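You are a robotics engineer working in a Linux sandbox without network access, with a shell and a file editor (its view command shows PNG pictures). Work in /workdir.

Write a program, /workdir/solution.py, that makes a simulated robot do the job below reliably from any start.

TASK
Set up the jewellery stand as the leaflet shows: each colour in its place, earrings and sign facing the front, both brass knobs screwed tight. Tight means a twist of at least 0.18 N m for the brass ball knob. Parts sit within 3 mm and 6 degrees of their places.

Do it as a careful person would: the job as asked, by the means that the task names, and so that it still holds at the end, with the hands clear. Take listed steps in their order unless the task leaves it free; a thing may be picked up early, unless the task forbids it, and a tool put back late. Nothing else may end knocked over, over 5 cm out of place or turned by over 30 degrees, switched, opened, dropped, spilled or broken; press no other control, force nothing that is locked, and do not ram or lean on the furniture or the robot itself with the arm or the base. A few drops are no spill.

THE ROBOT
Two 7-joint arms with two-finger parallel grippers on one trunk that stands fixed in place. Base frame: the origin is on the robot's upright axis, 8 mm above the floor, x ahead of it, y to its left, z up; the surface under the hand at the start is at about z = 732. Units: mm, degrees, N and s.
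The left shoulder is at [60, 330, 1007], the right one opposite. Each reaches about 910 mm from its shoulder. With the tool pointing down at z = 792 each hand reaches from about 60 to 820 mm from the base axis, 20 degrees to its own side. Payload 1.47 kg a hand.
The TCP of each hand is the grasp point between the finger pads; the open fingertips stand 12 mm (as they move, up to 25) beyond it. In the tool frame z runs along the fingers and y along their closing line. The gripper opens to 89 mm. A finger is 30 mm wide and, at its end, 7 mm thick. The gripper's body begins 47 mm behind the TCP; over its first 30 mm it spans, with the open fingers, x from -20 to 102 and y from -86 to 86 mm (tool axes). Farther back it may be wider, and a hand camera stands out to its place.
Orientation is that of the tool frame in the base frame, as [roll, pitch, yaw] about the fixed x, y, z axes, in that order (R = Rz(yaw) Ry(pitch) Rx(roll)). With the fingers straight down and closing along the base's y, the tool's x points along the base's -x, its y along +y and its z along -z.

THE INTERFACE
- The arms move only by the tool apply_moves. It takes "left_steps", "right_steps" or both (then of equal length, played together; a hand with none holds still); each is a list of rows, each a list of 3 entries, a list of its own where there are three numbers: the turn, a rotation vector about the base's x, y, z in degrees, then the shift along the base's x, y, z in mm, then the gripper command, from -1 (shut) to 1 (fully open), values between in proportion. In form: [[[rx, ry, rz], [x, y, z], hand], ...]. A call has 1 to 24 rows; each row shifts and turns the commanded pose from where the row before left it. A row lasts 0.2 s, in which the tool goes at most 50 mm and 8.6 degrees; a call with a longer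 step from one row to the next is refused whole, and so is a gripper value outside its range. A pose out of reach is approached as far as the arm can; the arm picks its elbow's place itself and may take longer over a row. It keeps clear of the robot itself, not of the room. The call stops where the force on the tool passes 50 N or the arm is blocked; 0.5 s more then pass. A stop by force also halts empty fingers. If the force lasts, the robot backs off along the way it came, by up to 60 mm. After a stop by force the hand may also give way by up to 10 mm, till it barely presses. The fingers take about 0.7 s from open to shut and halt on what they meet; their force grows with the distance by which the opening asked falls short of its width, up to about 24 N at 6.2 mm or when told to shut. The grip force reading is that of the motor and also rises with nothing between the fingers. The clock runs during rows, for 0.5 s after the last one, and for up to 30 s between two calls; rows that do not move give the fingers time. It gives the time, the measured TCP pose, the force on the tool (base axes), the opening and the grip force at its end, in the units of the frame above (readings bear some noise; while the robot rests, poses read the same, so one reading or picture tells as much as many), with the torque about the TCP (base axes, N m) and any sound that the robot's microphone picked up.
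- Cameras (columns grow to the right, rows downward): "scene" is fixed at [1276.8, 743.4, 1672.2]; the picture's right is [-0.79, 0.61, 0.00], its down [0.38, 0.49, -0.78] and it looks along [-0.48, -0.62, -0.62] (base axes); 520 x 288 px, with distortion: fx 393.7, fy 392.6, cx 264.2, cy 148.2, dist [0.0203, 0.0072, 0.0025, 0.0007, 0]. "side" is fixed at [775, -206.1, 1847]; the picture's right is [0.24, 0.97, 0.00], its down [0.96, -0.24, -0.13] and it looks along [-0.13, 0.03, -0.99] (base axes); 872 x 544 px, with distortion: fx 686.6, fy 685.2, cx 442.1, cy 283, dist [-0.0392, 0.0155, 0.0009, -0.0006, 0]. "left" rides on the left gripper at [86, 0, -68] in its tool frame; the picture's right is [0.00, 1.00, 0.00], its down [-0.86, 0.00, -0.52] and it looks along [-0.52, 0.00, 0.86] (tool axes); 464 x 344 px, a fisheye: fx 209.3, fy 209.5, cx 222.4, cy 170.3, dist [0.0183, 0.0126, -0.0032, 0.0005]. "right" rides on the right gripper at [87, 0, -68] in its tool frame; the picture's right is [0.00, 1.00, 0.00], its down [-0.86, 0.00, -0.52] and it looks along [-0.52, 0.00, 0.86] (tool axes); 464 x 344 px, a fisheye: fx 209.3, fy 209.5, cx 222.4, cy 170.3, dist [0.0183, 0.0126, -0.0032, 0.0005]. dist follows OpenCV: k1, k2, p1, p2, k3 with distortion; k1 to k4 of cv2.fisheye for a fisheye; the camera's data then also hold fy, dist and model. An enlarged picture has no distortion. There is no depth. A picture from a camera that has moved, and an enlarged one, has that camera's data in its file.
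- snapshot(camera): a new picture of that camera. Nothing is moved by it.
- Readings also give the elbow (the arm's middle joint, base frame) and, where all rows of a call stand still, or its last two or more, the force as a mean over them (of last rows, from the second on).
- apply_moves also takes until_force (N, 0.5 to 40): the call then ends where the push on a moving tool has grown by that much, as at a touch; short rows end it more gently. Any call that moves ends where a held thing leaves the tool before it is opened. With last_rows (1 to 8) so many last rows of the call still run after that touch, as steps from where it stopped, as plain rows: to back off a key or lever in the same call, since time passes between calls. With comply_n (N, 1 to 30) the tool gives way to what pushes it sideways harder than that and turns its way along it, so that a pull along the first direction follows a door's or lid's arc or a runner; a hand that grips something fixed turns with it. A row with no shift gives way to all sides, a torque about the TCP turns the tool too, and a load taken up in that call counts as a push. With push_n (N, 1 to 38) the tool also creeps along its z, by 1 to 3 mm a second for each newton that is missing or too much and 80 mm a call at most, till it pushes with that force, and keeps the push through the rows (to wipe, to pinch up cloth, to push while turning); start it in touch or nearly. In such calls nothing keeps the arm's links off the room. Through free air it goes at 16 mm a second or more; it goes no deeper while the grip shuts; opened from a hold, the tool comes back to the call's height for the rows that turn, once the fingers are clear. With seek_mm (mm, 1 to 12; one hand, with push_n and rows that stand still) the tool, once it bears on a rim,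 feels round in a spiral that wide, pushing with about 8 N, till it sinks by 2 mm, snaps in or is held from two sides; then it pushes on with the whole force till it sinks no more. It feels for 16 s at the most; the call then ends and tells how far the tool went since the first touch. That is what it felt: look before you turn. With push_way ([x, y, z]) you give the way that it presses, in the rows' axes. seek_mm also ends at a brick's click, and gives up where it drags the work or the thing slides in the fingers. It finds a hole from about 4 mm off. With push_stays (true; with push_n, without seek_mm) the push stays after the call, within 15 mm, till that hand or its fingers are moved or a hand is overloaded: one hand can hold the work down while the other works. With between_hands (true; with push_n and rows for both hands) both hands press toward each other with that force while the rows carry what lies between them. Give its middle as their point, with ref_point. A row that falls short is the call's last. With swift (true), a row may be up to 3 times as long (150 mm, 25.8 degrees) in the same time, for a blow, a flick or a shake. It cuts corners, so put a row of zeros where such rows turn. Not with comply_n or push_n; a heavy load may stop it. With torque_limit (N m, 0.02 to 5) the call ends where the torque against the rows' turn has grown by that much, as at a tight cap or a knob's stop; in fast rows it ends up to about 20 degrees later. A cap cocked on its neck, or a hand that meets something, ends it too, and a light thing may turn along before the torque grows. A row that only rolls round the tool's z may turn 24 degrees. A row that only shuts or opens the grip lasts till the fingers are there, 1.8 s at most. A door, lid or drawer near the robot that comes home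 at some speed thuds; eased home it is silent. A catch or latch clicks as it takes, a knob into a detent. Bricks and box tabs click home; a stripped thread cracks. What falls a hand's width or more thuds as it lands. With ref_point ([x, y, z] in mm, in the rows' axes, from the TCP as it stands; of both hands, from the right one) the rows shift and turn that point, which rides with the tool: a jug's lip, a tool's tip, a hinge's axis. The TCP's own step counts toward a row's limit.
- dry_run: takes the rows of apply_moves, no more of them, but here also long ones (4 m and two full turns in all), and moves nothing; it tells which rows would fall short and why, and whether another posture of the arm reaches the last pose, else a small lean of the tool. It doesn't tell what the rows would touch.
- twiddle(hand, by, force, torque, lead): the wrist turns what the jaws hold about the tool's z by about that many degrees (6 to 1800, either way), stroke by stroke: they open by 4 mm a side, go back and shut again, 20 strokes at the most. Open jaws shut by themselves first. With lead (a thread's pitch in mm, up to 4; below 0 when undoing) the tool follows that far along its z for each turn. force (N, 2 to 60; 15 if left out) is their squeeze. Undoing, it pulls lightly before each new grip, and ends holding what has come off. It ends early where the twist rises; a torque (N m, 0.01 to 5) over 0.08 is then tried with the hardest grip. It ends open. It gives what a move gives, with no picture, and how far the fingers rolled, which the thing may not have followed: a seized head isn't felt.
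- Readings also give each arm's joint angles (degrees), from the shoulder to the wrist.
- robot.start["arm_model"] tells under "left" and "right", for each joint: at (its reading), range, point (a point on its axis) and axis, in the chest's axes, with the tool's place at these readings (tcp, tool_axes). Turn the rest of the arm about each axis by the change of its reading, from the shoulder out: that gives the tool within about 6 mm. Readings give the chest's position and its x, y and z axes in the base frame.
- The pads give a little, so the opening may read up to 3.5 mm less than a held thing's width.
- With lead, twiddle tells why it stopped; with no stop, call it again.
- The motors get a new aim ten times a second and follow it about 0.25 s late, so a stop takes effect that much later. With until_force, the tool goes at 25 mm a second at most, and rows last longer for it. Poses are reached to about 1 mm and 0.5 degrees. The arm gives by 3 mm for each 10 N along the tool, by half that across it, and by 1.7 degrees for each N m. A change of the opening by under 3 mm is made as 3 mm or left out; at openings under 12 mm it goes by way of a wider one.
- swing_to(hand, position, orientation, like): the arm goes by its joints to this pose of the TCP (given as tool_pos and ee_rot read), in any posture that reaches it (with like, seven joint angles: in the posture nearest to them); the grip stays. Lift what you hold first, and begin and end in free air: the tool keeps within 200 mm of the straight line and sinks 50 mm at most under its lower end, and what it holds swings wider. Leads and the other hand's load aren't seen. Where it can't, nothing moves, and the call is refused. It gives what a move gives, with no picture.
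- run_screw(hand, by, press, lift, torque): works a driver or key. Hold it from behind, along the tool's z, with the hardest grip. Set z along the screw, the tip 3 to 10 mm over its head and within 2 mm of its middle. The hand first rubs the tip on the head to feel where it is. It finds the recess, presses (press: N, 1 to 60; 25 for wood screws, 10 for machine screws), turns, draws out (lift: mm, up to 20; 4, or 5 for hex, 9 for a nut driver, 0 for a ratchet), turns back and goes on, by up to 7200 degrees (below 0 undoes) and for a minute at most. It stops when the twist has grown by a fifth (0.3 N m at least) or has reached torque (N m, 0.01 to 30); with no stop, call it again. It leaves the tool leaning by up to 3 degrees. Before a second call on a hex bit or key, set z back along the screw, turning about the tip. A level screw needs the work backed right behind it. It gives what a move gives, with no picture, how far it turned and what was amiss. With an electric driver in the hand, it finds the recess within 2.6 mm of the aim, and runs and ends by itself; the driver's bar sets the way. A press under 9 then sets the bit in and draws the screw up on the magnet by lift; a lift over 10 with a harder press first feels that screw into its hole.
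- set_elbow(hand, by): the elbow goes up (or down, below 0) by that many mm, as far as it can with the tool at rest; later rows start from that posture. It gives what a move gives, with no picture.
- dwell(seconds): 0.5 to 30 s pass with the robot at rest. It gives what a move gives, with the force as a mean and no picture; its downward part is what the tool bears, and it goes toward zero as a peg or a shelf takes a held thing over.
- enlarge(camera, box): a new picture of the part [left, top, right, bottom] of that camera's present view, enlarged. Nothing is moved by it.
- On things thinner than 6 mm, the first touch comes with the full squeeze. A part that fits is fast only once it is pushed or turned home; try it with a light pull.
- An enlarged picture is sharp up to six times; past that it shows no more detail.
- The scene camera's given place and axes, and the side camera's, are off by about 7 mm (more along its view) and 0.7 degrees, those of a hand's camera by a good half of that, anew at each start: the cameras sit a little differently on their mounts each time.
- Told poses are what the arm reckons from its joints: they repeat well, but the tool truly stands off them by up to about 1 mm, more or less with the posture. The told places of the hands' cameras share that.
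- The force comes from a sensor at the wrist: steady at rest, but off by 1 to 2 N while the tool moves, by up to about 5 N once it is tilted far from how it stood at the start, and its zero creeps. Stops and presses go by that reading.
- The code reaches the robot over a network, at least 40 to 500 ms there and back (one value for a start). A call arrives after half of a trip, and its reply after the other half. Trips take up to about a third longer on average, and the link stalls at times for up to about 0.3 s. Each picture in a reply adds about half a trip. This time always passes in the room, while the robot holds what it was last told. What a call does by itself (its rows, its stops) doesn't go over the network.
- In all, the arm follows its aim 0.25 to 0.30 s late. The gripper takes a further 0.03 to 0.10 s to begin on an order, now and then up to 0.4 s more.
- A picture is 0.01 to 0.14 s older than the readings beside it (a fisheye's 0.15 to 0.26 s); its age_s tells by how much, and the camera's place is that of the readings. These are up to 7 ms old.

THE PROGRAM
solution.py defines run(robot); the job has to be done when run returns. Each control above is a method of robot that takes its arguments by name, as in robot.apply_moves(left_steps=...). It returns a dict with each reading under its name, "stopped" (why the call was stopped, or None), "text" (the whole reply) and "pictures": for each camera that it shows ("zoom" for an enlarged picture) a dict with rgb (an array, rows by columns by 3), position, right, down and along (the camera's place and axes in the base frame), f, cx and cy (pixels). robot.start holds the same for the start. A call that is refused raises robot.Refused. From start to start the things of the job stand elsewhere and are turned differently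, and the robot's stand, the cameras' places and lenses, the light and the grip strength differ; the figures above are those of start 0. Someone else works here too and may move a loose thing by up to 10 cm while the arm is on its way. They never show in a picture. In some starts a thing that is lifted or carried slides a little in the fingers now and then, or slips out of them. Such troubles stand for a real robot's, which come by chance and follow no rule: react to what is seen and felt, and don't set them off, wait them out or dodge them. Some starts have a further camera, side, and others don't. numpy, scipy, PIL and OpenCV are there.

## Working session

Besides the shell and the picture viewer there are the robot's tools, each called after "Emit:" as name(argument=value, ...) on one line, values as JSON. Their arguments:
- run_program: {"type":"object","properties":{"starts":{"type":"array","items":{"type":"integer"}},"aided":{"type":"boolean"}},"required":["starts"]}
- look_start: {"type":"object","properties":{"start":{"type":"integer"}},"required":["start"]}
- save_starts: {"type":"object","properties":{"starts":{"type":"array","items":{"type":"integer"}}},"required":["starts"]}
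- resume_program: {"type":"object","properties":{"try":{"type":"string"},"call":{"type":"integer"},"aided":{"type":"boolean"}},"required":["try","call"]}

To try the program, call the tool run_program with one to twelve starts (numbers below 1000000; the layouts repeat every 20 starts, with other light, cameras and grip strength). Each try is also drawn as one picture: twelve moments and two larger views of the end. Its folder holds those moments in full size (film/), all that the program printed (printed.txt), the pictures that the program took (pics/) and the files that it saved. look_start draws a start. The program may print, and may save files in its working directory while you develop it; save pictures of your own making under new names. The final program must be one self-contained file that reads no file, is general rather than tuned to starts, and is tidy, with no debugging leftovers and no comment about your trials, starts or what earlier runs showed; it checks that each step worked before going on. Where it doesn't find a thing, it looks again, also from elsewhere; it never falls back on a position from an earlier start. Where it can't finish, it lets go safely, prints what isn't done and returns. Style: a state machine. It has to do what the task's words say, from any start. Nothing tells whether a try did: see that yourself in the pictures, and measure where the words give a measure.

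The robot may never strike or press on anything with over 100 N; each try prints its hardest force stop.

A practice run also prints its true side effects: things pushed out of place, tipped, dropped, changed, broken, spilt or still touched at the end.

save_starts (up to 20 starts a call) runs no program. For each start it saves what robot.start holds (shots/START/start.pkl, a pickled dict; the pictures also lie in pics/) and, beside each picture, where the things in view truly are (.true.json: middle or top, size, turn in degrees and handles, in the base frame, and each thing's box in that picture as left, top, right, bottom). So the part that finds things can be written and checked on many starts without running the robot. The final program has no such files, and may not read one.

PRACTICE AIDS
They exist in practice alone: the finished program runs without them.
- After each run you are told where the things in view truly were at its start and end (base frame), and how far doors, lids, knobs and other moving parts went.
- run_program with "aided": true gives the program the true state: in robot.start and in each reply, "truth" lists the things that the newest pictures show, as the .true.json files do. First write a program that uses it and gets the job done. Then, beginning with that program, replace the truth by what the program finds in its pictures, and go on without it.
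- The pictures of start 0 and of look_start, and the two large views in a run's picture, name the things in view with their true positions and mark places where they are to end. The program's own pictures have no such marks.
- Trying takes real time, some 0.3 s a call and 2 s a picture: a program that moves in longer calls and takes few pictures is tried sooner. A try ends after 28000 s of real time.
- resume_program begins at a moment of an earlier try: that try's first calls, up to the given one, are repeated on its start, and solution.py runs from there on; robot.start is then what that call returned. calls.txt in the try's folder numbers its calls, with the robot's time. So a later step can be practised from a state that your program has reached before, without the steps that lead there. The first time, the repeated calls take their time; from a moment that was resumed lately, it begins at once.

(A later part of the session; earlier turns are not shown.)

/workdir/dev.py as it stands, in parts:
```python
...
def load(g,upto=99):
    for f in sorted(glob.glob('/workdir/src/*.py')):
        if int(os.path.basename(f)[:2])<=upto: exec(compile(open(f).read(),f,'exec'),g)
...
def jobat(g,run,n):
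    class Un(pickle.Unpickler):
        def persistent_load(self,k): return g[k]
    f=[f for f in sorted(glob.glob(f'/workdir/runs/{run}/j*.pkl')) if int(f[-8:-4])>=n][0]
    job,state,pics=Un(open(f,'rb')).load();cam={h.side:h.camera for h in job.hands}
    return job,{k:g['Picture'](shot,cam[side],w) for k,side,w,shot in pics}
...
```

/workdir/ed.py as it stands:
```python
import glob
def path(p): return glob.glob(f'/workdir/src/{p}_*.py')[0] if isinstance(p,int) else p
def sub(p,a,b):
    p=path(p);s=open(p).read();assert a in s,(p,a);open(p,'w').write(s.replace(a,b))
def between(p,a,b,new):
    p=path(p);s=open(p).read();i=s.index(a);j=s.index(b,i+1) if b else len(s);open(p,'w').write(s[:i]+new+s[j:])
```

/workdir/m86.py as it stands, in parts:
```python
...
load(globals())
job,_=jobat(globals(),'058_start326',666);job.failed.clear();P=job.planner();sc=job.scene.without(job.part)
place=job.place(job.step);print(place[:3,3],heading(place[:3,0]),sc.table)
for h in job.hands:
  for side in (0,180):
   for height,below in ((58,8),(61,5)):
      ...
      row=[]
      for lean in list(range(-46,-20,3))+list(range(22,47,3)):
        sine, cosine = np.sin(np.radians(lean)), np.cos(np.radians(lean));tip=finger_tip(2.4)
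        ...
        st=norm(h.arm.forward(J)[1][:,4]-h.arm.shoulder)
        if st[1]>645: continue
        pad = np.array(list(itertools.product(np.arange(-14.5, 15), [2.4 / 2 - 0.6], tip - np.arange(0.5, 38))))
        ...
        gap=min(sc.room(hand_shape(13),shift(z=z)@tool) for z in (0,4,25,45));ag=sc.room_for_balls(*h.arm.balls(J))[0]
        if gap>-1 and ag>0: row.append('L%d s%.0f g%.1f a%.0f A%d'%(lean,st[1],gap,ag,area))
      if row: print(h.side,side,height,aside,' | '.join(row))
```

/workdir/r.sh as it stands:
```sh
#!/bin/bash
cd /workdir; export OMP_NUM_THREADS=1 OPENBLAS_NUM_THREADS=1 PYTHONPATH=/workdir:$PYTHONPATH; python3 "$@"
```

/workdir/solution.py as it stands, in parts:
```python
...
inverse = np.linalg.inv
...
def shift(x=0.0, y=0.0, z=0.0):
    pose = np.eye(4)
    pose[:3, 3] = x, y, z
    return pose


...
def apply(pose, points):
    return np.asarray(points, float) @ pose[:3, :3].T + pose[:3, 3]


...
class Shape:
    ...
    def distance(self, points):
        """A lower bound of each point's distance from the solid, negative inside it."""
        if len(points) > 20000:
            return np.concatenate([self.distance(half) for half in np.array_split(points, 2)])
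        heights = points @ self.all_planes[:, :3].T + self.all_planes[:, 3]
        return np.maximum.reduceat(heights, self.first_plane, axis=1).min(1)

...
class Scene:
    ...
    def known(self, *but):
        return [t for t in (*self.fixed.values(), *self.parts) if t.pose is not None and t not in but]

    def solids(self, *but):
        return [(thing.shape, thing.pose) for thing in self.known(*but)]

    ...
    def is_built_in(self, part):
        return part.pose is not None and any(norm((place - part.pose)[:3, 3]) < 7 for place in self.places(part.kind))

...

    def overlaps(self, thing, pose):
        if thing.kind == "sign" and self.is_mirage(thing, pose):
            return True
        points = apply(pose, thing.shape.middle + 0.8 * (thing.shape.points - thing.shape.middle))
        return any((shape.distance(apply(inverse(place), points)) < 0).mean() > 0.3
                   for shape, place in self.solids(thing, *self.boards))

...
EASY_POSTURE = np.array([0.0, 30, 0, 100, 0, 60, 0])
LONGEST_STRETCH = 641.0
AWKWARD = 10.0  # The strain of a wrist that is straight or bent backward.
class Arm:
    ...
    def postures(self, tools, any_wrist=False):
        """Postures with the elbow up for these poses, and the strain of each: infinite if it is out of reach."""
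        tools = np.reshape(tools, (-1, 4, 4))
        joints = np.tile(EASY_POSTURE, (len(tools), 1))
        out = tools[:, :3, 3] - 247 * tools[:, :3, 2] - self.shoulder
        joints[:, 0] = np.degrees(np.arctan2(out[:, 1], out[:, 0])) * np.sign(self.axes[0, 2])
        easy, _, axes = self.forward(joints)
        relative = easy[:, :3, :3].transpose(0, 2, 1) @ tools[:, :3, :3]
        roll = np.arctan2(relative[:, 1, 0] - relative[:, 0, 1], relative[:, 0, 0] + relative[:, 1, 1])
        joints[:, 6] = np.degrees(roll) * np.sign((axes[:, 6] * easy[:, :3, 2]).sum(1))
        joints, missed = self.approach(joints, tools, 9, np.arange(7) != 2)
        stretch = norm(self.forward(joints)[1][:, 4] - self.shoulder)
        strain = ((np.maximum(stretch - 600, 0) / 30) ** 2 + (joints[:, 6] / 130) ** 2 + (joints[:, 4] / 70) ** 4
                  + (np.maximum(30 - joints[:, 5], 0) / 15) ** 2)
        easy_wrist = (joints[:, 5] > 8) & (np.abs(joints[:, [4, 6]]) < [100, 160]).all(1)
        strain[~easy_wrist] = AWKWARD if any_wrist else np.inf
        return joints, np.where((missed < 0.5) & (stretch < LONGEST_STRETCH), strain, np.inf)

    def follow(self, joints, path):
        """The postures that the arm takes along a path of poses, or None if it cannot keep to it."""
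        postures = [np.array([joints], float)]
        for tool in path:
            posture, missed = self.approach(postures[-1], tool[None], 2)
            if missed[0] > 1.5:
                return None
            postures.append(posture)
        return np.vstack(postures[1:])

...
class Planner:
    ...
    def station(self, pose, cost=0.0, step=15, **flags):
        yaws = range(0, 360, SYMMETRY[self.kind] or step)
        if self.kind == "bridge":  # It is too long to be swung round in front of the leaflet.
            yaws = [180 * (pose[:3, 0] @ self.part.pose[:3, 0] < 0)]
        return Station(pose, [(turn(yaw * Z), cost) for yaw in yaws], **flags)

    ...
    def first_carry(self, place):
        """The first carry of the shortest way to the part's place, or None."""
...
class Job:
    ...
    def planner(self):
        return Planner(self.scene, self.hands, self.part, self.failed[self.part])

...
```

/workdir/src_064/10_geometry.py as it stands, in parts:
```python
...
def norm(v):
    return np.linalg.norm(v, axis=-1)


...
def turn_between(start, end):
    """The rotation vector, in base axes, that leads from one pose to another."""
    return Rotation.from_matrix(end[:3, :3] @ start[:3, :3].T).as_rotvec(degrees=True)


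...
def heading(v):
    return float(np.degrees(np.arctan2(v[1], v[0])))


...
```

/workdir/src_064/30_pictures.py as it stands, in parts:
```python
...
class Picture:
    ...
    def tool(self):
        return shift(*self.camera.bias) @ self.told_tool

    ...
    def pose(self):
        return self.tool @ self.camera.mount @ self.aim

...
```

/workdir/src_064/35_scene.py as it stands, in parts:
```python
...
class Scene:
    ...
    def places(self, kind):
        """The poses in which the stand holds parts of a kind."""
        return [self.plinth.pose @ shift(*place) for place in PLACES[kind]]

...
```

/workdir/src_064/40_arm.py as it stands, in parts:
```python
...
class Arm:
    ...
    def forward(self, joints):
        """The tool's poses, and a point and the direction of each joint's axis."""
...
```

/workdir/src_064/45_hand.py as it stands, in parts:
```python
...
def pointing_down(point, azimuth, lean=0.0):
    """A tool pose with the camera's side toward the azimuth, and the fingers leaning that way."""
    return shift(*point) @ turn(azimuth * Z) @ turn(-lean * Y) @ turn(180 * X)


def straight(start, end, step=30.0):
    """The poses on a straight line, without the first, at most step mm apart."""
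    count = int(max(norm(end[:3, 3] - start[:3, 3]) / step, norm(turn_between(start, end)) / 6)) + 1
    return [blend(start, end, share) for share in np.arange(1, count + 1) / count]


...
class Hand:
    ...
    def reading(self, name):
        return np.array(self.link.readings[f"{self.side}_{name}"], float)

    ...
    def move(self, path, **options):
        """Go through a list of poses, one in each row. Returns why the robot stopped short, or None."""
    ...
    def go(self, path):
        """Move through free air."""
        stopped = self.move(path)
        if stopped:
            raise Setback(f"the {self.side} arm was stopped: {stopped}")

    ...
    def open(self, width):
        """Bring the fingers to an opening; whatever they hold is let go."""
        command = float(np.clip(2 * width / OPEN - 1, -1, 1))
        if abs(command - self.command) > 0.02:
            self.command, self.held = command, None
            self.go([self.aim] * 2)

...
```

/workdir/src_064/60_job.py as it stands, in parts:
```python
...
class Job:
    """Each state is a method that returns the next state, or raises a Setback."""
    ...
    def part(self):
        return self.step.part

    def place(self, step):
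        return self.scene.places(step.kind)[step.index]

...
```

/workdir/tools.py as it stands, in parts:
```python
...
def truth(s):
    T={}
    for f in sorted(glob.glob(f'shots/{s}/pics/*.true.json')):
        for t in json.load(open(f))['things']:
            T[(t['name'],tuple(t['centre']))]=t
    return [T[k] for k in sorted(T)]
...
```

```bash
cd /workdir && cat > m87.py <<'E'
from dev import *
load(globals())
for n in (666,711):
    job,_=jobat(globals(),'058_start326',n);print(n,job.step,job.part,job.part.pose[:3,3],job.place(job.step)[:3,3],[p[:3,3] for p in job.scene.places('card')],[h.arm.shoulder for h in job.hands])
    print([(str(p),p.pose[:3,3],round(heading(p.pose[:3,0]))) for p in job.scene.parts if p.kind=='card'])
E
./r.sh m87.py; ls runs/058_start326/j*.pkl | tr '\n' ' '; cat runs/058_start326/printed.txt | head -20
```

```text
666 card 2 blue card [610.2  254.47 746.95] [740.44  30.   752.96] [array([752.65, -44.  , 752.96]), array([740.44,  30.  , 752.96]), array([728.23, 103.99, 752.96])] [array([  59.83,  330.01, 1007.  ]), array([  59.97, -329.99, 1007.  ])]
[('pink card', array([582.8 , 427.89, 746.96]), 9), ('blue card', array([610.2 , 254.47, 746.95]), 9), ('yellow card', array([596.5 , 340.91, 746.96]), 9)]
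711 card 1 pink card [582.78 427.82 746.96] [752.4  -43.95 752.96] [array([752.4 , -43.95, 752.96]), array([740.21,  30.05, 752.96]), array([728.03, 104.06, 752.96])] [array([  59.83,  330.01, 1007.  ]), array([  59.97, -329.99, 1007.  ])]
[('pink card', array([582.78, 427.82, 746.96]), 9), ('blue card', array([739.64,  31.4 , 751.86]), 9), ('yellow card', array([727.24, 103.69, 752.41]), 9)]
runs/058_start326/j0048.pkl runs/058_start326/j0056.pkl runs/058_start326/j0062.pkl runs/058_start326/j0066.pkl runs/058_start326/j0067.pkl runs/058_start326/j0069.pkl runs/058_start326/j0070.pkl runs/058_start326/j0072.pkl runs/058_start326/j0077.pkl runs/058_start326/j0084.pkl runs/058_start326/j0087.pkl runs/058_start326/j0091.pkl runs/058_start326/j0093.pkl runs/058_start326/j0095.pkl runs/058_start326/j0097.pkl runs/058_start326/j0099.pkl runs/058_start326/j0100.pkl runs/058_start326/j0105.pkl runs/058_start326/j0108.pkl runs/058_start326/j0112.pkl runs/058_start326/j0113.pkl runs/058_start326/j0115.pkl runs/058_start326/j0117.pkl runs/058_start326/j0119.pkl runs/058_start326/j0120.pkl runs/058_start326/j0125.pkl runs/058_start326/j0129.pkl runs/058_start326/j0132.pkl runs/058_start326/j0136.pkl runs/058_start326/j0137.pkl runs/058_start326/j0139.pkl runs/058_start326/j0140.pkl runs/058_start326/j0142.pkl runs/058_start326/j0147.pkl runs/058_start326/j0151.pkl runs/058_start326/j0154.pkl runs/058_start326/j0158.pkl runs/058_start326/j0160.pkl runs/058_start326/j0162.pkl runs/058_start326/j0163.pkl runs/058_start326/j0165.pkl runs/058_start326/j0173.pkl runs/058_start326/j0181.pkl runs/058_start326/j0184.pkl runs/058_start326/j0188.pkl runs/058_start326/j0193.pkl runs/058_start326/j0196.pkl runs/058_start326/j0200.pkl runs/058_start326/j0201.pkl runs/058_start326/j0203.pkl runs/058_start326/j0204.pkl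 runs/058_start326/j0206.pkl runs/058_start326/j0214.pkl runs/058_start326/j0217.pkl runs/058_start326/j0221.pkl runs/058_start326/j0222.pkl runs/058_start326/j0224.pkl runs/058_start326/j0226.pkl runs/058_start326/j0228.pkl runs/058_start326/j0229.pkl runs/058_start326/j0238.pkl runs/058_start326/j0241.pkl runs/058_start326/j0245.pkl runs/058_start326/j0247.pkl runs/058_start326/j0249.pkl runs/058_start326/j0251.pkl runs/058_start326/j0253.pkl runs/058_start326/j0254.pkl runs/058_start326/j0261.pkl runs/058_start326/j0265.pkl runs/058_start326/j0269.pkl runs/058_start326/j0285.pkl runs/058_start326/j0289.pkl runs/058_start326/j0293.pkl runs/058_start326/j0297.pkl runs/058_start326/j0313.pkl runs/058_start326/j0317.pkl runs/058_start326/j0333.pkl runs/058_start326/j0337.pkl runs/058_start326/j0341.pkl runs/058_start326/j0346.pkl runs/058_start326/j0347.pkl runs/058_start326/j0352.pkl runs/058_start326/j0356.pkl runs/058_start326/j0360.pkl runs/058_start326/j0362.pkl runs/058_start326/j0364.pkl runs/058_start326/j0370.pkl runs/058_start326/j0371.pkl runs/058_start326/j0373.pkl runs/058_start326/j0375.pkl runs/058_start326/j0377.pkl runs/058_start326/j0378.pkl runs/058_start326/j0386.pkl runs/058_start326/j0390.pkl runs/058_start326/j0394.pkl runs/058_start326/j0398.pkl runs/058_start326/j0402.pkl runs/058_start326/j0406.pkl runs/058_start326/j0410.pkl runs/058_start326/j0414.pkl runs/058_start326/j0418.pkl runs/058_start326/j0422.pkl runs/058_start326/j0426.pkl runs/058_start326/j0430.pkl runs/058_start326/j0438.pkl runs/058_start326/j0439.pkl runs/058_start326/j0448.pkl runs/058_start326/j0451.pkl runs/058_start326/j0455.pkl runs/058_start326/j0456.pkl runs/058_start326/j0458.pkl runs/058_start326/j0459.pkl runs/058_start326/j0461.pkl runs/058_start326/j0466.pkl runs/058_start326/j0470.pkl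 runs/058_start326/j0474.pkl runs/058_start326/j0475.pkl runs/058_start326/j0477.pkl runs/058_start326/j0478.pkl runs/058_start326/j0480.pkl runs/058_start326/j0485.pkl runs/058_start326/j0488.pkl runs/058_start326/j0492.pkl runs/058_start326/j0493.pkl runs/058_start326/j0495.pkl runs/058_start326/j0497.pkl runs/058_start326/j0499.pkl runs/058_start326/j0500.pkl runs/058_start326/j0505.pkl runs/058_start326/j0508.pkl runs/058_start326/j0512.pkl runs/058_start326/j0513.pkl runs/058_start326/j0515.pkl runs/058_start326/j0516.pkl runs/058_start326/j0518.pkl runs/058_start326/j0523.pkl runs/058_start326/j0526.pkl runs/058_start326/j0530.pkl runs/058_start326/j0531.pkl runs/058_start326/j0533.pkl runs/058_start326/j0534.pkl runs/058_start326/j0536.pkl runs/058_start326/j0541.pkl runs/058_start326/j0544.pkl runs/058_start326/j0548.pkl runs/058_start326/j0549.pkl runs/058_start326/j0551.pkl runs/058_start326/j0553.pkl runs/058_start326/j0555.pkl runs/058_start326/j0556.pkl runs/058_start326/j0561.pkl runs/058_start326/j0564.pkl runs/058_start326/j0568.pkl runs/058_start326/j0570.pkl runs/058_start326/j0572.pkl runs/058_start326/j0573.pkl runs/058_start326/j0575.pkl runs/058_start326/j0580.pkl runs/058_start326/j0583.pkl runs/058_start326/j0587.pkl runs/058_start326/j0588.pkl runs/058_start326/j0590.pkl runs/058_start326/j0592.pkl runs/058_start326/j0594.pkl runs/058_start326/j0595.pkl runs/058_start326/j0603.pkl runs/058_start326/j0606.pkl runs/058_start326/j0610.pkl runs/058_start326/j0611.pkl runs/058_start326/j0613.pkl runs/058_start326/j0615.pkl runs/058_start326/j0617.pkl runs/058_start326/j0618.pkl runs/058_start326/j0626.pkl runs/058_start326/j0629.pkl runs/058_start326/j0633.pkl runs/058_start326/j0634.pkl runs/058_start326/j0636.pkl runs/058_start326/j0638.pkl runs/058_start326/j0640.pkl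 runs/058_start326/j0641.pkl runs/058_start326/j0646.pkl runs/058_start326/j0649.pkl runs/058_start326/j0653.pkl runs/058_start326/j0654.pkl runs/058_start326/j0656.pkl runs/058_start326/j0658.pkl runs/058_start326/j0660.pkl runs/058_start326/j0661.pkl runs/058_start326/j0666.pkl runs/058_start326/j0670.pkl runs/058_start326/j0673.pkl runs/058_start326/j0677.pkl runs/058_start326/j0678.pkl runs/058_start326/j0680.pkl runs/058_start326/j0682.pkl runs/058_start326/j0684.pkl runs/058_start326/j0685.pkl runs/058_start326/j0690.pkl runs/058_start326/j0694.pkl runs/058_start326/j0698.pkl runs/058_start326/j0699.pkl runs/058_start326/j0701.pkl runs/058_start326/j0703.pkl runs/058_start326/j0705.pkl runs/058_start326/j0706.pkl runs/058_start326/j0711.pkl runs/058_start326/j0715.pkl runs/058_start326/j0719.pkl runs/058_start326/j0720.pkl runs/058_start326/j0722.pkl runs/058_start326/j0723.pkl runs/058_start326/j0725.pkl runs/058_start326/j0731.pkl runs/058_start326/j0732.pkl runs/058_start326/j0734.pkl runs/058_start326/j0740.pkl runs/058_start326/j0741.pkl runs/058_start326/j0743.pkl runs/058_start326/j0747.pkl runs/058_start326/j0749.pkl runs/058_start326/j0754.pkl runs/058_start326/j0757.pkl runs/058_start326/j0761.pkl runs/058_start326/j0762.pkl runs/058_start326/j0764.pkl runs/058_start326/j0765.pkl runs/058_start326/j0767.pkl runs/058_start326/j0773.pkl runs/058_start326/j0774.pkl runs/058_start326/j0776.pkl runs/058_start326/j0782.pkl runs/058_start326/j0783.pkl runs/058_start326/j0785.pkl runs/058_start326/j0789.pkl runs/058_start326/j0791.pkl runs/058_start326/j0796.pkl runs/058_start326/j0799.pkl runs/058_start326/j0803.pkl runs/058_start326/j0804.pkl runs/058_start326/j0806.pkl runs/058_start326/j0807.pkl runs/058_start326/j0809.pkl runs/058_start326/j0815.pkl runs/058_start326/j0816.pkl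 runs/058_start326/j0818.pkl runs/058_start326/j0824.pkl runs/058_start326/j0825.pkl runs/058_start326/j0827.pkl runs/058_start326/j0831.pkl runs/058_start326/j0833.pkl runs/058_start326/j0838.pkl runs/058_start326/j0842.pkl runs/058_start326/j0845.pkl runs/058_start326/j0849.pkl runs/058_start326/j0850.pkl runs/058_start326/j0852.pkl runs/058_start326/j0853.pkl runs/058_start326/j0855.pkl runs/058_start326/j0861.pkl runs/058_start326/j0862.pkl runs/058_start326/j0864.pkl runs/058_start326/j0870.pkl runs/058_start326/j0871.pkl runs/058_start326/j0873.pkl runs/058_start326/j0877.pkl runs/058_start326/j0879.pkl runs/058_start326/j0884.pkl runs/058_start326/j0887.pkl runs/058_start326/j0891.pkl runs/058_start326/j0892.pkl runs/058_start326/j0894.pkl runs/058_start326/j0895.pkl runs/058_start326/j0897.pkl runs/058_start326/j0903.pkl runs/058_start326/j0904.pkl runs/058_start326/j0906.pkl runs/058_start326/j0912.pkl runs/058_start326/j0913.pkl runs/058_start326/j0915.pkl runs/058_start326/j0919.pkl runs/058_start326/j0921.pkl runs/058_start326/j0929.pkl runs/058_start326/j0935.pkl runs/058_start326/j0939.pkl runs/058_start326/j0940.pkl runs/058_start326/j0942.pkl runs/058_start326/j0943.pkl runs/058_start326/j0945.pkl runs/058_start326/j0951.pkl runs/058_start326/j0952.pkl runs/058_start326/j0954.pkl runs/058_start326/j0960.pkl runs/058_start326/j0961.pkl runs/058_start326/j0963.pkl runs/058_start326/j0967.pkl runs/058_start326/j0969.pkl runs/058_start326/j0977.pkl runs/058_start326/j0983.pkl runs/058_start326/j0987.pkl runs/058_start326/j0988.pkl runs/058_start326/j0990.pkl runs/058_start326/j0992.pkl runs/058_start326/j0994.pkl runs/058_start326/j0999.pkl runs/058_start326/j1003.pkl runs/058_start326/j1006.pkl runs/058_start326/j1010.pkl runs/058_start326/j1011.pkl runs/058_start326/j1013.pkl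 runs/058_start326/j1014.pkl runs/058_start326/j1016.pkl runs/058_start326/j1022.pkl runs/058_start326/j1023.pkl runs/058_start326/j1025.pkl runs/058_start326/j1031.pkl runs/058_start326/j1032.pkl runs/058_start326/j1034.pkl runs/058_start326/j1038.pkl runs/058_start326/j1040.pkl runs/058_start326/j1048.pkl runs/058_start326/j1054.pkl runs/058_start326/j1058.pkl runs/058_start326/j1059.pkl runs/058_start326/j1061.pkl runs/058_start326/j1063.pkl runs/058_start326/j1065.pkl runs/058_start326/j1066.pkl runs/058_start326/j1075.pkl runs/058_start326/j1078.pkl runs/058_start326/j1082.pkl runs/058_start326/j1083.pkl runs/058_start326/j1085.pkl runs/058_start326/j1086.pkl runs/058_start326/j1088.pkl runs/058_start326/j1093.pkl runs/058_start326/j1100.pkl runs/058_start326/j1104.pkl runs/058_start326/j1107.pkl runs/058_start326/j1109.pkl runs/058_start326/j1110.pkl runs/058_start326/j1112.pkl runs/058_start326/j1121.pkl runs/058_start326/j1125.pkl runs/058_start326/j1129.pkl runs/058_start326/j1130.pkl runs/058_start326/j1132.pkl runs/058_start326/j1134.pkl runs/058_start326/j1136.pkl runs/058_start326/j1137.pkl runs/058_start326/j1144.pkl runs/058_start326/j1147.pkl runs/058_start326/j1151.pkl runs/058_start326/j1152.pkl runs/058_start326/j1154.pkl runs/058_start326/j1155.pkl runs/058_start326/j1157.pkl runs/058_start326/j1162.pkl runs/058_start326/j1168.pkl runs/058_start326/j1172.pkl runs/058_start326/j1174.pkl runs/058_start326/j1176.pkl runs/058_start326/j1177.pkl runs/058_start326/j1179.pkl runs/058_start326/j1188.pkl runs/058_start326/j1192.pkl runs/058_start326/j1196.pkl runs/058_start326/j1198.pkl runs/058_start326/j1200.pkl runs/058_start326/j1202.pkl runs/058_start326/j1204.pkl runs/058_start326/j1205.pkl runs/058_start326/j1213.pkl runs/058_start326/j1219.pkl runs/058_start326/j1223.pkl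 runs/058_start326/j1224.pkl runs/058_start326/j1226.pkl runs/058_start326/j1228.pkl runs/058_start326/j1230.pkl runs/058_start326/j1231.pkl runs/058_start326/j1236.pkl runs/058_start326/j1239.pkl runs/058_start326/j1243.pkl runs/058_start326/j1244.pkl runs/058_start326/j1246.pkl runs/058_start326/j1248.pkl runs/058_start326/j1250.pkl runs/058_start326/j1251.pkl runs/058_start326/j1256.pkl runs/058_start326/j1260.pkl runs/058_start326/j1283.pkl runs/058_start326/j1284.pkl runs/058_start326/j1292.pkl runs/058_start326/j1300.pkl runs/058_start326/j1301.pkl runs/058_start326/j1313.pkl runs/058_start326/j1336.pkl runs/058_start326/j1337.pkl runs/058_start326/j1346.pkl runs/058_start326/j1365.pkl runs/058_start326/j1366.pkl runs/058_start326/j1373.pkl runs/058_start326/j1374.pkl runs/058_start326/j1381.pkl runs/058_start326/j1382.pkl runs/058_start326/j1387.pkl runs/058_start326/j1394.pkl runs/058_start326/j1401.pkl runs/058_start326/j1405.pkl runs/058_start326/j1412.pkl runs/058_start326/j1415.pkl knob 2: tightened with 0.31 N m
knob 1: tightened with 0.33 N m
card 1: no grip takes the pink card to its place for now
card 1: the pink card is taking many moves
card 1: the pink card is taking many moves
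The stand is set up.
tilts ca1 ca1
real 3796 s, cpu 554 s, 494 MB
```

```bash
cd /workdir && sed -i "s/'058_start326',666/'058_start326',711/; s/for side in (0,180)/for side in (0,)/; s/list(range(-46,-20,3))+list(range(22,47,3))/range(-45,47,2)/; s/if st\[1\]>645: continue/if not (S<np.inf).all(): continue/; s/if gap>-1 and ag>0/if gap>0 and ag>-8/" m86.py && sed -i 's/^place=/LONGEST_STRETCH=647\nplace=/' m86.py && ./r.sh m86.py | cut -c1-220; sed -n 40,75p src/20_kit.py
```

```text
[752.4  -43.95 752.96] 9.34735477971786 741.9572598471749
left 0 61 -8 L39 s631 g0.2 a27 A78
left 0 61 -4 L31 s643 g0.4 a22 A88 | L33 s639 g1.2 a24 A84 | L35 s635 g1.5 a26 A82 | L37 s632 g0.6 a27 A81
left 0 61 0 L29 s645 g2.1 a21 A90 | L31 s641 g2.2 a24 A88 | L33 s637 g1.2 a26 A84
left 0 61 4 L27 s647 g2.9 a20 A92 | L29 s643 g2.1 a23 A90 | L31 s639 g0.6 a26 A88
left 0 61 8 L27 s645 g1.5 a22 A87 | L29 s641 g0.0 a25 A82
left 0 61 16 L25 s645 g1.0 a23 A34 | L27 s641 g0.3 a27 A25
left 0 61 20 L25 s643 g1.0 a26 A13 | L27 s639 g0.2 a28 A7
@functools.lru_cache(maxsize=None)
def hand_shape(opening, whole=True):
    """The gripper in the tool frame: the whole of it, or only what its own camera sees."""
    shape, tip, half = Shape(), finger_tip(opening), opening / 2
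    knuckle = np.interp(opening, [0, 45, OPEN], [53, 73, 87])
    profile = [(15.7, -40), (15.7, -3), (14.8, -0.9), (12.7, 0)]
    for side in (-1, 1):
        shape.piece([[sign * x, side * (half + y), tip + z] for x, z in profile for sign in (-1, 1) for y in (0, 7)])
        shape.box((-7.5, 7.5), (side * (half + 6), side * (half + 14)), (tip - 40, tip - 6), edges=False)
        shape.box((-15, 15), (side * (half + 2), side * (half + 19)), (tip - 56, tip - 38), edges=False)
        shape.box((-10, 10), (side * (half + 10), side * (half + 35)), (tip - 75, tip - 50), edges=False)
        shape.box((-7, 7), (side * 30, side * knuckle), (-90, tip - 60), edges=False)
    shape.box((-24, 24), (-53, 53), (-85, -47), edges=False).box((-37, 37), (-51, 51), (-150, -85), edges=False)
    if whole:
        shape.box((-58, -30), (-20, 20), (-122, -76), edges=False).box((37, 75), (-6, 6), (-125, -88), edges=False)
        shape.box((74, 110), (-14, 14), (-96, -60), edges=False)
    return shape


def finger_shape(opening):
    """The fingers with the edges that they show to the hand camera."""
    shape, tip, half = Shape(1.0), finger_tip(opening), opening / 2 + 0.1
    for side in (-1, 1):
        shape.box((-14, 14), (side * (half + 1), side * (half + 6)), (tip - 30, tip - 2), edges=False)
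        shape.line([-15.1, side * half, tip - 32], [-15.1, side * half, tip - 4.5])
        shape.line([-12, side * half, tip - 0.8], [12, side * half, tip - 0.8])
        shape.line([15.6, side * (half + 7), tip - 18], [15.6, side * (half + 7), tip - 4.5])
        shape.line([14.7, side * (half + 2.5), tip - 0.9], [14.7, side * (half + 6.5), tip - 0.9], 0.4)
        shape.line([7.5, side * (half + 14), tip - 28], [7.5, side * (half + 14), tip - 12])
    return shape


def plinth_shape():
    shape = Shape(2.5).box((-95, 95), (-150, 150), (0, PLINTH_TOP), edges=False)
    shape.oblong(0, 0, PLINTH_TOP, 190, 300, 5.0).oblong(FRONT_X, SIGN_Y, PLINTH_TOP, 6.1, 61.1)
    for x, ys, size in ((POST_X, POST_YS, (16.5, 16.5)), (SLOT_X, SLOT_YS, (5.5, 53)), (FRONT_X, POCKET_YS, (43, 43))):
```

```bash
cd /workdir && cat build.py && cat > x.py <<'E'
def run(robot):
    job=Job(robot);h=job.hands[0]
    h.go(straight(h.tool,pointing_down([700,200,1000],-10,31)))
    for x in range(760,860,4):
        goal=pointing_down([x,200,1000],-10,31)
        r=h.move(straight(h.tool,goal)+[goal]*3)
        J=h.reading("joint angles");st=norm(h.arm.forward(J[None])[1][0,4]-h.arm.shoulder)
        if st>630: print(x,np.round(h.tool[:3,3]-goal[:3,3],1),np.round(norm(turn_between(goal,h.tool)),1),round(st,1),J[3],r)
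        if norm(h.tool[:3,3]-goal[:3,3])>10: break
    print(h.arm.range[3])
E
python3 build.py x.py
```

```text
import glob,sys
parts=[open(f).read().strip('\n') for f in sorted(glob.glob('/workdir/src/*.py'))+sys.argv[1:]]
open('/workdir/solution.py','w').write('\n\n\n'.join(parts)+'\n')
compile(open('/workdir/solution.py').read(),'solution.py','exec')
```

Emit:
run_program(starts=[0], aided=true)

```text
start 0: the program ran to its end; ended at 49 s after 27 calls; force stops 0; side effects: none; picture: runs/065_start0/film.png
truly, at the start (base frame, mm): cream display plinth middle [666.0, -87.0, 744.0], turned 88.0 degrees; square brass post middle [579.0, -564.0, 790.0], turned 88.0 degrees; square brass post middle [581.0, -504.0, 790.0], turned 88.0 degrees; walnut bridge middle [711.0, -453.0, 762.0], turned 88.0 degrees; grey ring cone middle [517.0, -538.0, 758.0], turned -50.0 degrees; wide gold ring middle [648.0, 195.0, 752.0], turned 88.0 degrees; pink earring card middle [590.0, 333.0, 769.0], turned 88.0 degrees; green brooch pad middle [724.0, 241.0, 759.0], turned 88.0 degrees; grey ring cone middle [653.0, -263.0, 758.0], turned -92.0 degrees; wide red ring middle [650.0, 247.0, 752.0], turned 88.0 degrees; blue earring card middle [584.0, 157.0, 769.0], turned 88.0 degrees; purple brooch pad middle [727.0, 326.0, 759.0], turned 88.0 degrees; grey ring cone middle [491.0, -395.0, 742.0], turned 37.0 degrees; wide teal ring middle [632.0, 96.0, 736.0], turned 16.0 degrees; yellow earring card middle [587.0, 245.0, 769.0], turned 88.0 degrees; orange brooch pad middle [721.0, 156.0, 759.0], turned 88.0 degrees
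truly, at the end (base frame, mm): cream display plinth middle [666.0, -87.0, 744.0], turned 88.0 degrees; square brass post middle [579.0, -564.0, 790.0], turned 88.0 degrees; square brass post middle [581.0, -504.0, 790.0], turned 88.0 degrees; walnut bridge middle [711.0, -453.0, 762.0], turned 88.0 degrees; grey ring cone middle [517.0, -538.0, 758.0], turned -50.0 degrees; wide gold ring middle [648.0, 195.0, 752.0], turned 88.0 degrees; pink earring card middle [590.0, 333.0, 769.0], turned 88.0 degrees; green brooch pad middle [724.0, 241.0, 759.0], turned 88.0 degrees; grey ring cone middle [653.0, -263.0, 758.0], turned -92.0 degrees; wide red ring middle [650.0, 247.0, 752.0], turned 88.0 degrees; blue earring card middle [584.0, 157.0, 769.0], turned 88.0 degrees; purple brooch pad middle [727.0, 326.0, 759.0], turned 88.0 degrees; grey ring cone middle [491.0, -395.0, 742.0], turned 37.0 degrees; wide teal ring middle [632.0, 96.0, 736.0], turned 16.0 degrees; yellow earring card middle [587.0, 245.0, 769.0], turned 88.0 degrees; orange brooch pad middle [721.0, 156.0, 759.0], turned 88.0 degrees
852 [ 0.4  0.2 -0.3] 0.6 634.4 47.2 None
856 [-0.1  0.2  0.2] 0.2 636.1 45.7 None
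[ -3. 181.]
```

```bash
cd /workdir && sed -i 's/range(760,860,4)/range(856,910,3)/' x.py && python3 build.py x.py
```

```text
(no output)
```

Emit:
run_program(starts=[0], aided=true)

```text
start 0: the program ran to its end; ended at 23 s after 12 calls; force stops 0; side effects: none; picture: runs/066_start0/film.png
truly, at the start (base frame, mm): cream display plinth middle [666.0, -87.0, 744.0], turned 88.0 degrees; square brass post middle [579.0, -564.0, 790.0], turned 88.0 degrees; square brass post middle [581.0, -504.0, 790.0], turned 88.0 degrees; walnut bridge middle [711.0, -453.0, 762.0], turned 88.0 degrees; grey ring cone middle [517.0, -538.0, 758.0], turned -50.0 degrees; wide gold ring middle [648.0, 195.0, 752.0], turned 88.0 degrees; pink earring card middle [590.0, 333.0, 769.0], turned 88.0 degrees; green brooch pad middle [724.0, 241.0, 759.0], turned 88.0 degrees; grey ring cone middle [653.0, -263.0, 758.0], turned -92.0 degrees; wide red ring middle [650.0, 247.0, 752.0], turned 88.0 degrees; blue earring card middle [584.0, 157.0, 769.0], turned 88.0 degrees; purple brooch pad middle [727.0, 326.0, 759.0], turned 88.0 degrees; grey ring cone middle [491.0, -395.0, 742.0], turned 37.0 degrees; wide teal ring middle [632.0, 96.0, 736.0], turned 16.0 degrees; yellow earring card middle [587.0, 245.0, 769.0], turned 88.0 degrees; orange brooch pad middle [721.0, 156.0, 759.0], turned 88.0 degrees
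truly, at the end (base frame, mm): cream display plinth middle [666.0, -87.0, 744.0], turned 88.0 degrees; square brass post middle [579.0, -564.0, 790.0], turned 88.0 degrees; square brass post middle [581.0, -504.0, 790.0], turned 88.0 degrees; walnut bridge middle [711.0, -453.0, 762.0], turned 88.0 degrees; grey ring cone middle [517.0, -538.0, 758.0], turned -50.0 degrees; wide gold ring middle [648.0, 195.0, 752.0], turned 88.0 degrees; pink earring card middle [590.0, 333.0, 769.0], turned 88.0 degrees; green brooch pad middle [724.0, 241.0, 759.0], turned 88.0 degrees; grey ring cone middle [653.0, -263.0, 758.0], turned -92.0 degrees; wide red ring middle [650.0, 247.0, 752.0], turned 88.0 degrees; blue earring card middle [584.0, 157.0, 769.0], turned 88.0 degrees; purple brooch pad middle [727.0, 326.0, 759.0], turned 88.0 degrees; grey ring cone middle [491.0, -395.0, 742.0], turned 37.0 degrees; wide teal ring middle [632.0, 96.0, 736.0], turned 16.0 degrees; yellow earring card middle [587.0, 245.0, 769.0], turned 88.0 degrees; orange brooch pad middle [721.0, 156.0, 759.0], turned 88.0 degrees
856 [-0.6 -0.1 -1.3] 0.1 635.5 46.2 None
859 [-0.4  0.1 -0.7] 0.1 638.5 43.4 None
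862 [ 0.2 -0.2  0. ] 0.1 642.2 39.3 None
865 [0.1 0.3 0.1] 0.1 644.8 35.7 None
868 [0.1 0.1 0. ] 0.1 647.8 29.3 None
871 [-1.2 -0.2  0. ] 0.5 648.6 19.8 None
874 [-4.2 -0.2  0. ] 0.5 648.6 19.8 None
877 [-7.2 -0.2  0. ] 0.5 648.6 19.8 None
880 [-9.9  0.8 -1.1] 0.5 648.7 20.6 None
883 [-12.9   0.8  -1.1] 0.5 648.7 20.6 None
[ -3. 181.]
```

```bash
cd /workdir && : > x.py && cat > m87.py <<'E'
from tools import *
import os
for s in sorted(int(x) for x in os.listdir('shots') if x.isdigit()):
    if s%20 in (6,14):
        print(s,[(t['centre']) for t in truth(s) if 'plinth' in t['name']],pickle.load(open(f'shots/{s}/start.pkl','rb'))['chest position'])
E
./r.sh m87.py
```

```text
6 [[744.0, 31.0, 759.0]] [-0.0, -0.2, 1007.2]
14 [[699.0, 192.0, 751.0]] [0.1, -0.1, 1007.0]
106 [[744.0, 31.0, 750.0]] [0.1, 0.0, 1006.8]
114 [[698.0, 193.0, 744.0]] [-0.1, -0.0, 1006.9]
134 [[698.0, 193.0, 755.0]] [0.0, -0.0, 1006.9]
154 [[699.0, 192.0, 743.0]] [-0.1, 0.0, 1006.9]
174 [[698.0, 193.0, 756.0]] [-0.1, -0.1, 1006.9]
194 [[699.0, 192.0, 756.0]] [-0.1, 0.1, 1006.8]
214 [[699.0, 192.0, 761.0]] [0.1, -0.2, 1006.9]
234 [[698.0, 193.0, 744.0]] [0.1, -0.0, 1007.2]
254 [[698.0, 193.0, 746.0]] [-0.0, -0.0, 1007.1]
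274 [[698.0, 193.0, 760.0]] [-0.0, -0.2, 1007.2]
```

```bash
cd /workdir && cat > /tmp/e.py <<'E'
from ed import *
sub(40,'LONGEST_STRETCH = 641.0','LONGEST_STRETCH = 644.0')
sub(40,'''                  + (np.maximum(30 - joints[:, 5], 0) / 15) ** 2)''','''                  + (np.maximum(30 - joints[:, 5], 0) / 15) ** 2 + np.maximum(stretch + 4 - LONGEST_STRETCH, 0))''')
sub(40,'tool[None], 2)','tool[None], 3)')
sub(35,'''    def overlaps(self, thing, pose):
        if''','''    def overlaps(self, thing, pose):
        """Whether a pose would put a part into another one, as only a ring and its cone on the stand may be."""
        if''')
sub(35,'''        return any((shape.distance(apply(inverse(place), points)) < 0).mean() > 0.3
                   for shape, place in self.solids(thing, *self.boards))''','''        return any((other.shape.distance(apply(inverse(other.pose), points)) < 0).mean() > 0.3
                   for other in self.known(thing, *self.boards)
                   if {thing.kind, other.kind} != {"ring", "cone"} or not self.is_built_in(other))''')
E
PYTHONPATH=. python3 /tmp/e.py && cat > m87.py <<'E'
from dev import *
load(globals())
for dx,dz in ((0,0),(0,8),(0,-11),(1.5,8),(2.5,0)):
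    job,_=jobat(globals(),'058_start326',711);job.failed.clear();sc=job.scene
    for t in sc.known(): t.pose=shift(dx,0,dz)@t.pose
    sc.table+=dz
    m=job.planner().first_carry(job.place(job.step))
    print(dx,dz,m and (m.hand.side,round(m.cost,1),m.put.station.pose[:3,3]))
E
./r.sh m87.py; python3 build.py; awk 'length>120' solution.py | wc -l
```

```text
0 0 ('left', np.float64(7.0), array([752.4 , -43.95, 752.96]))
0 8 ('left', np.float64(7.5), array([752.4 , -43.95, 760.96]))
0 -11 ('left', np.float64(6.9), array([752.4 , -43.95, 741.96]))
1.5 8 ('left', np.float64(7.7), array([753.9 , -43.95, 760.96]))
2.5 0 ('left', np.float64(7.9), array([754.9 , -43.95, 752.96]))
0
```

```bash
cd /workdir && cp solution.py final_067.py && rm -rf src_067 && cp -r src src_067 && df -h /workdir | tail -1
```

```text
/dev/vda        252G   24G   58G  30% /
```

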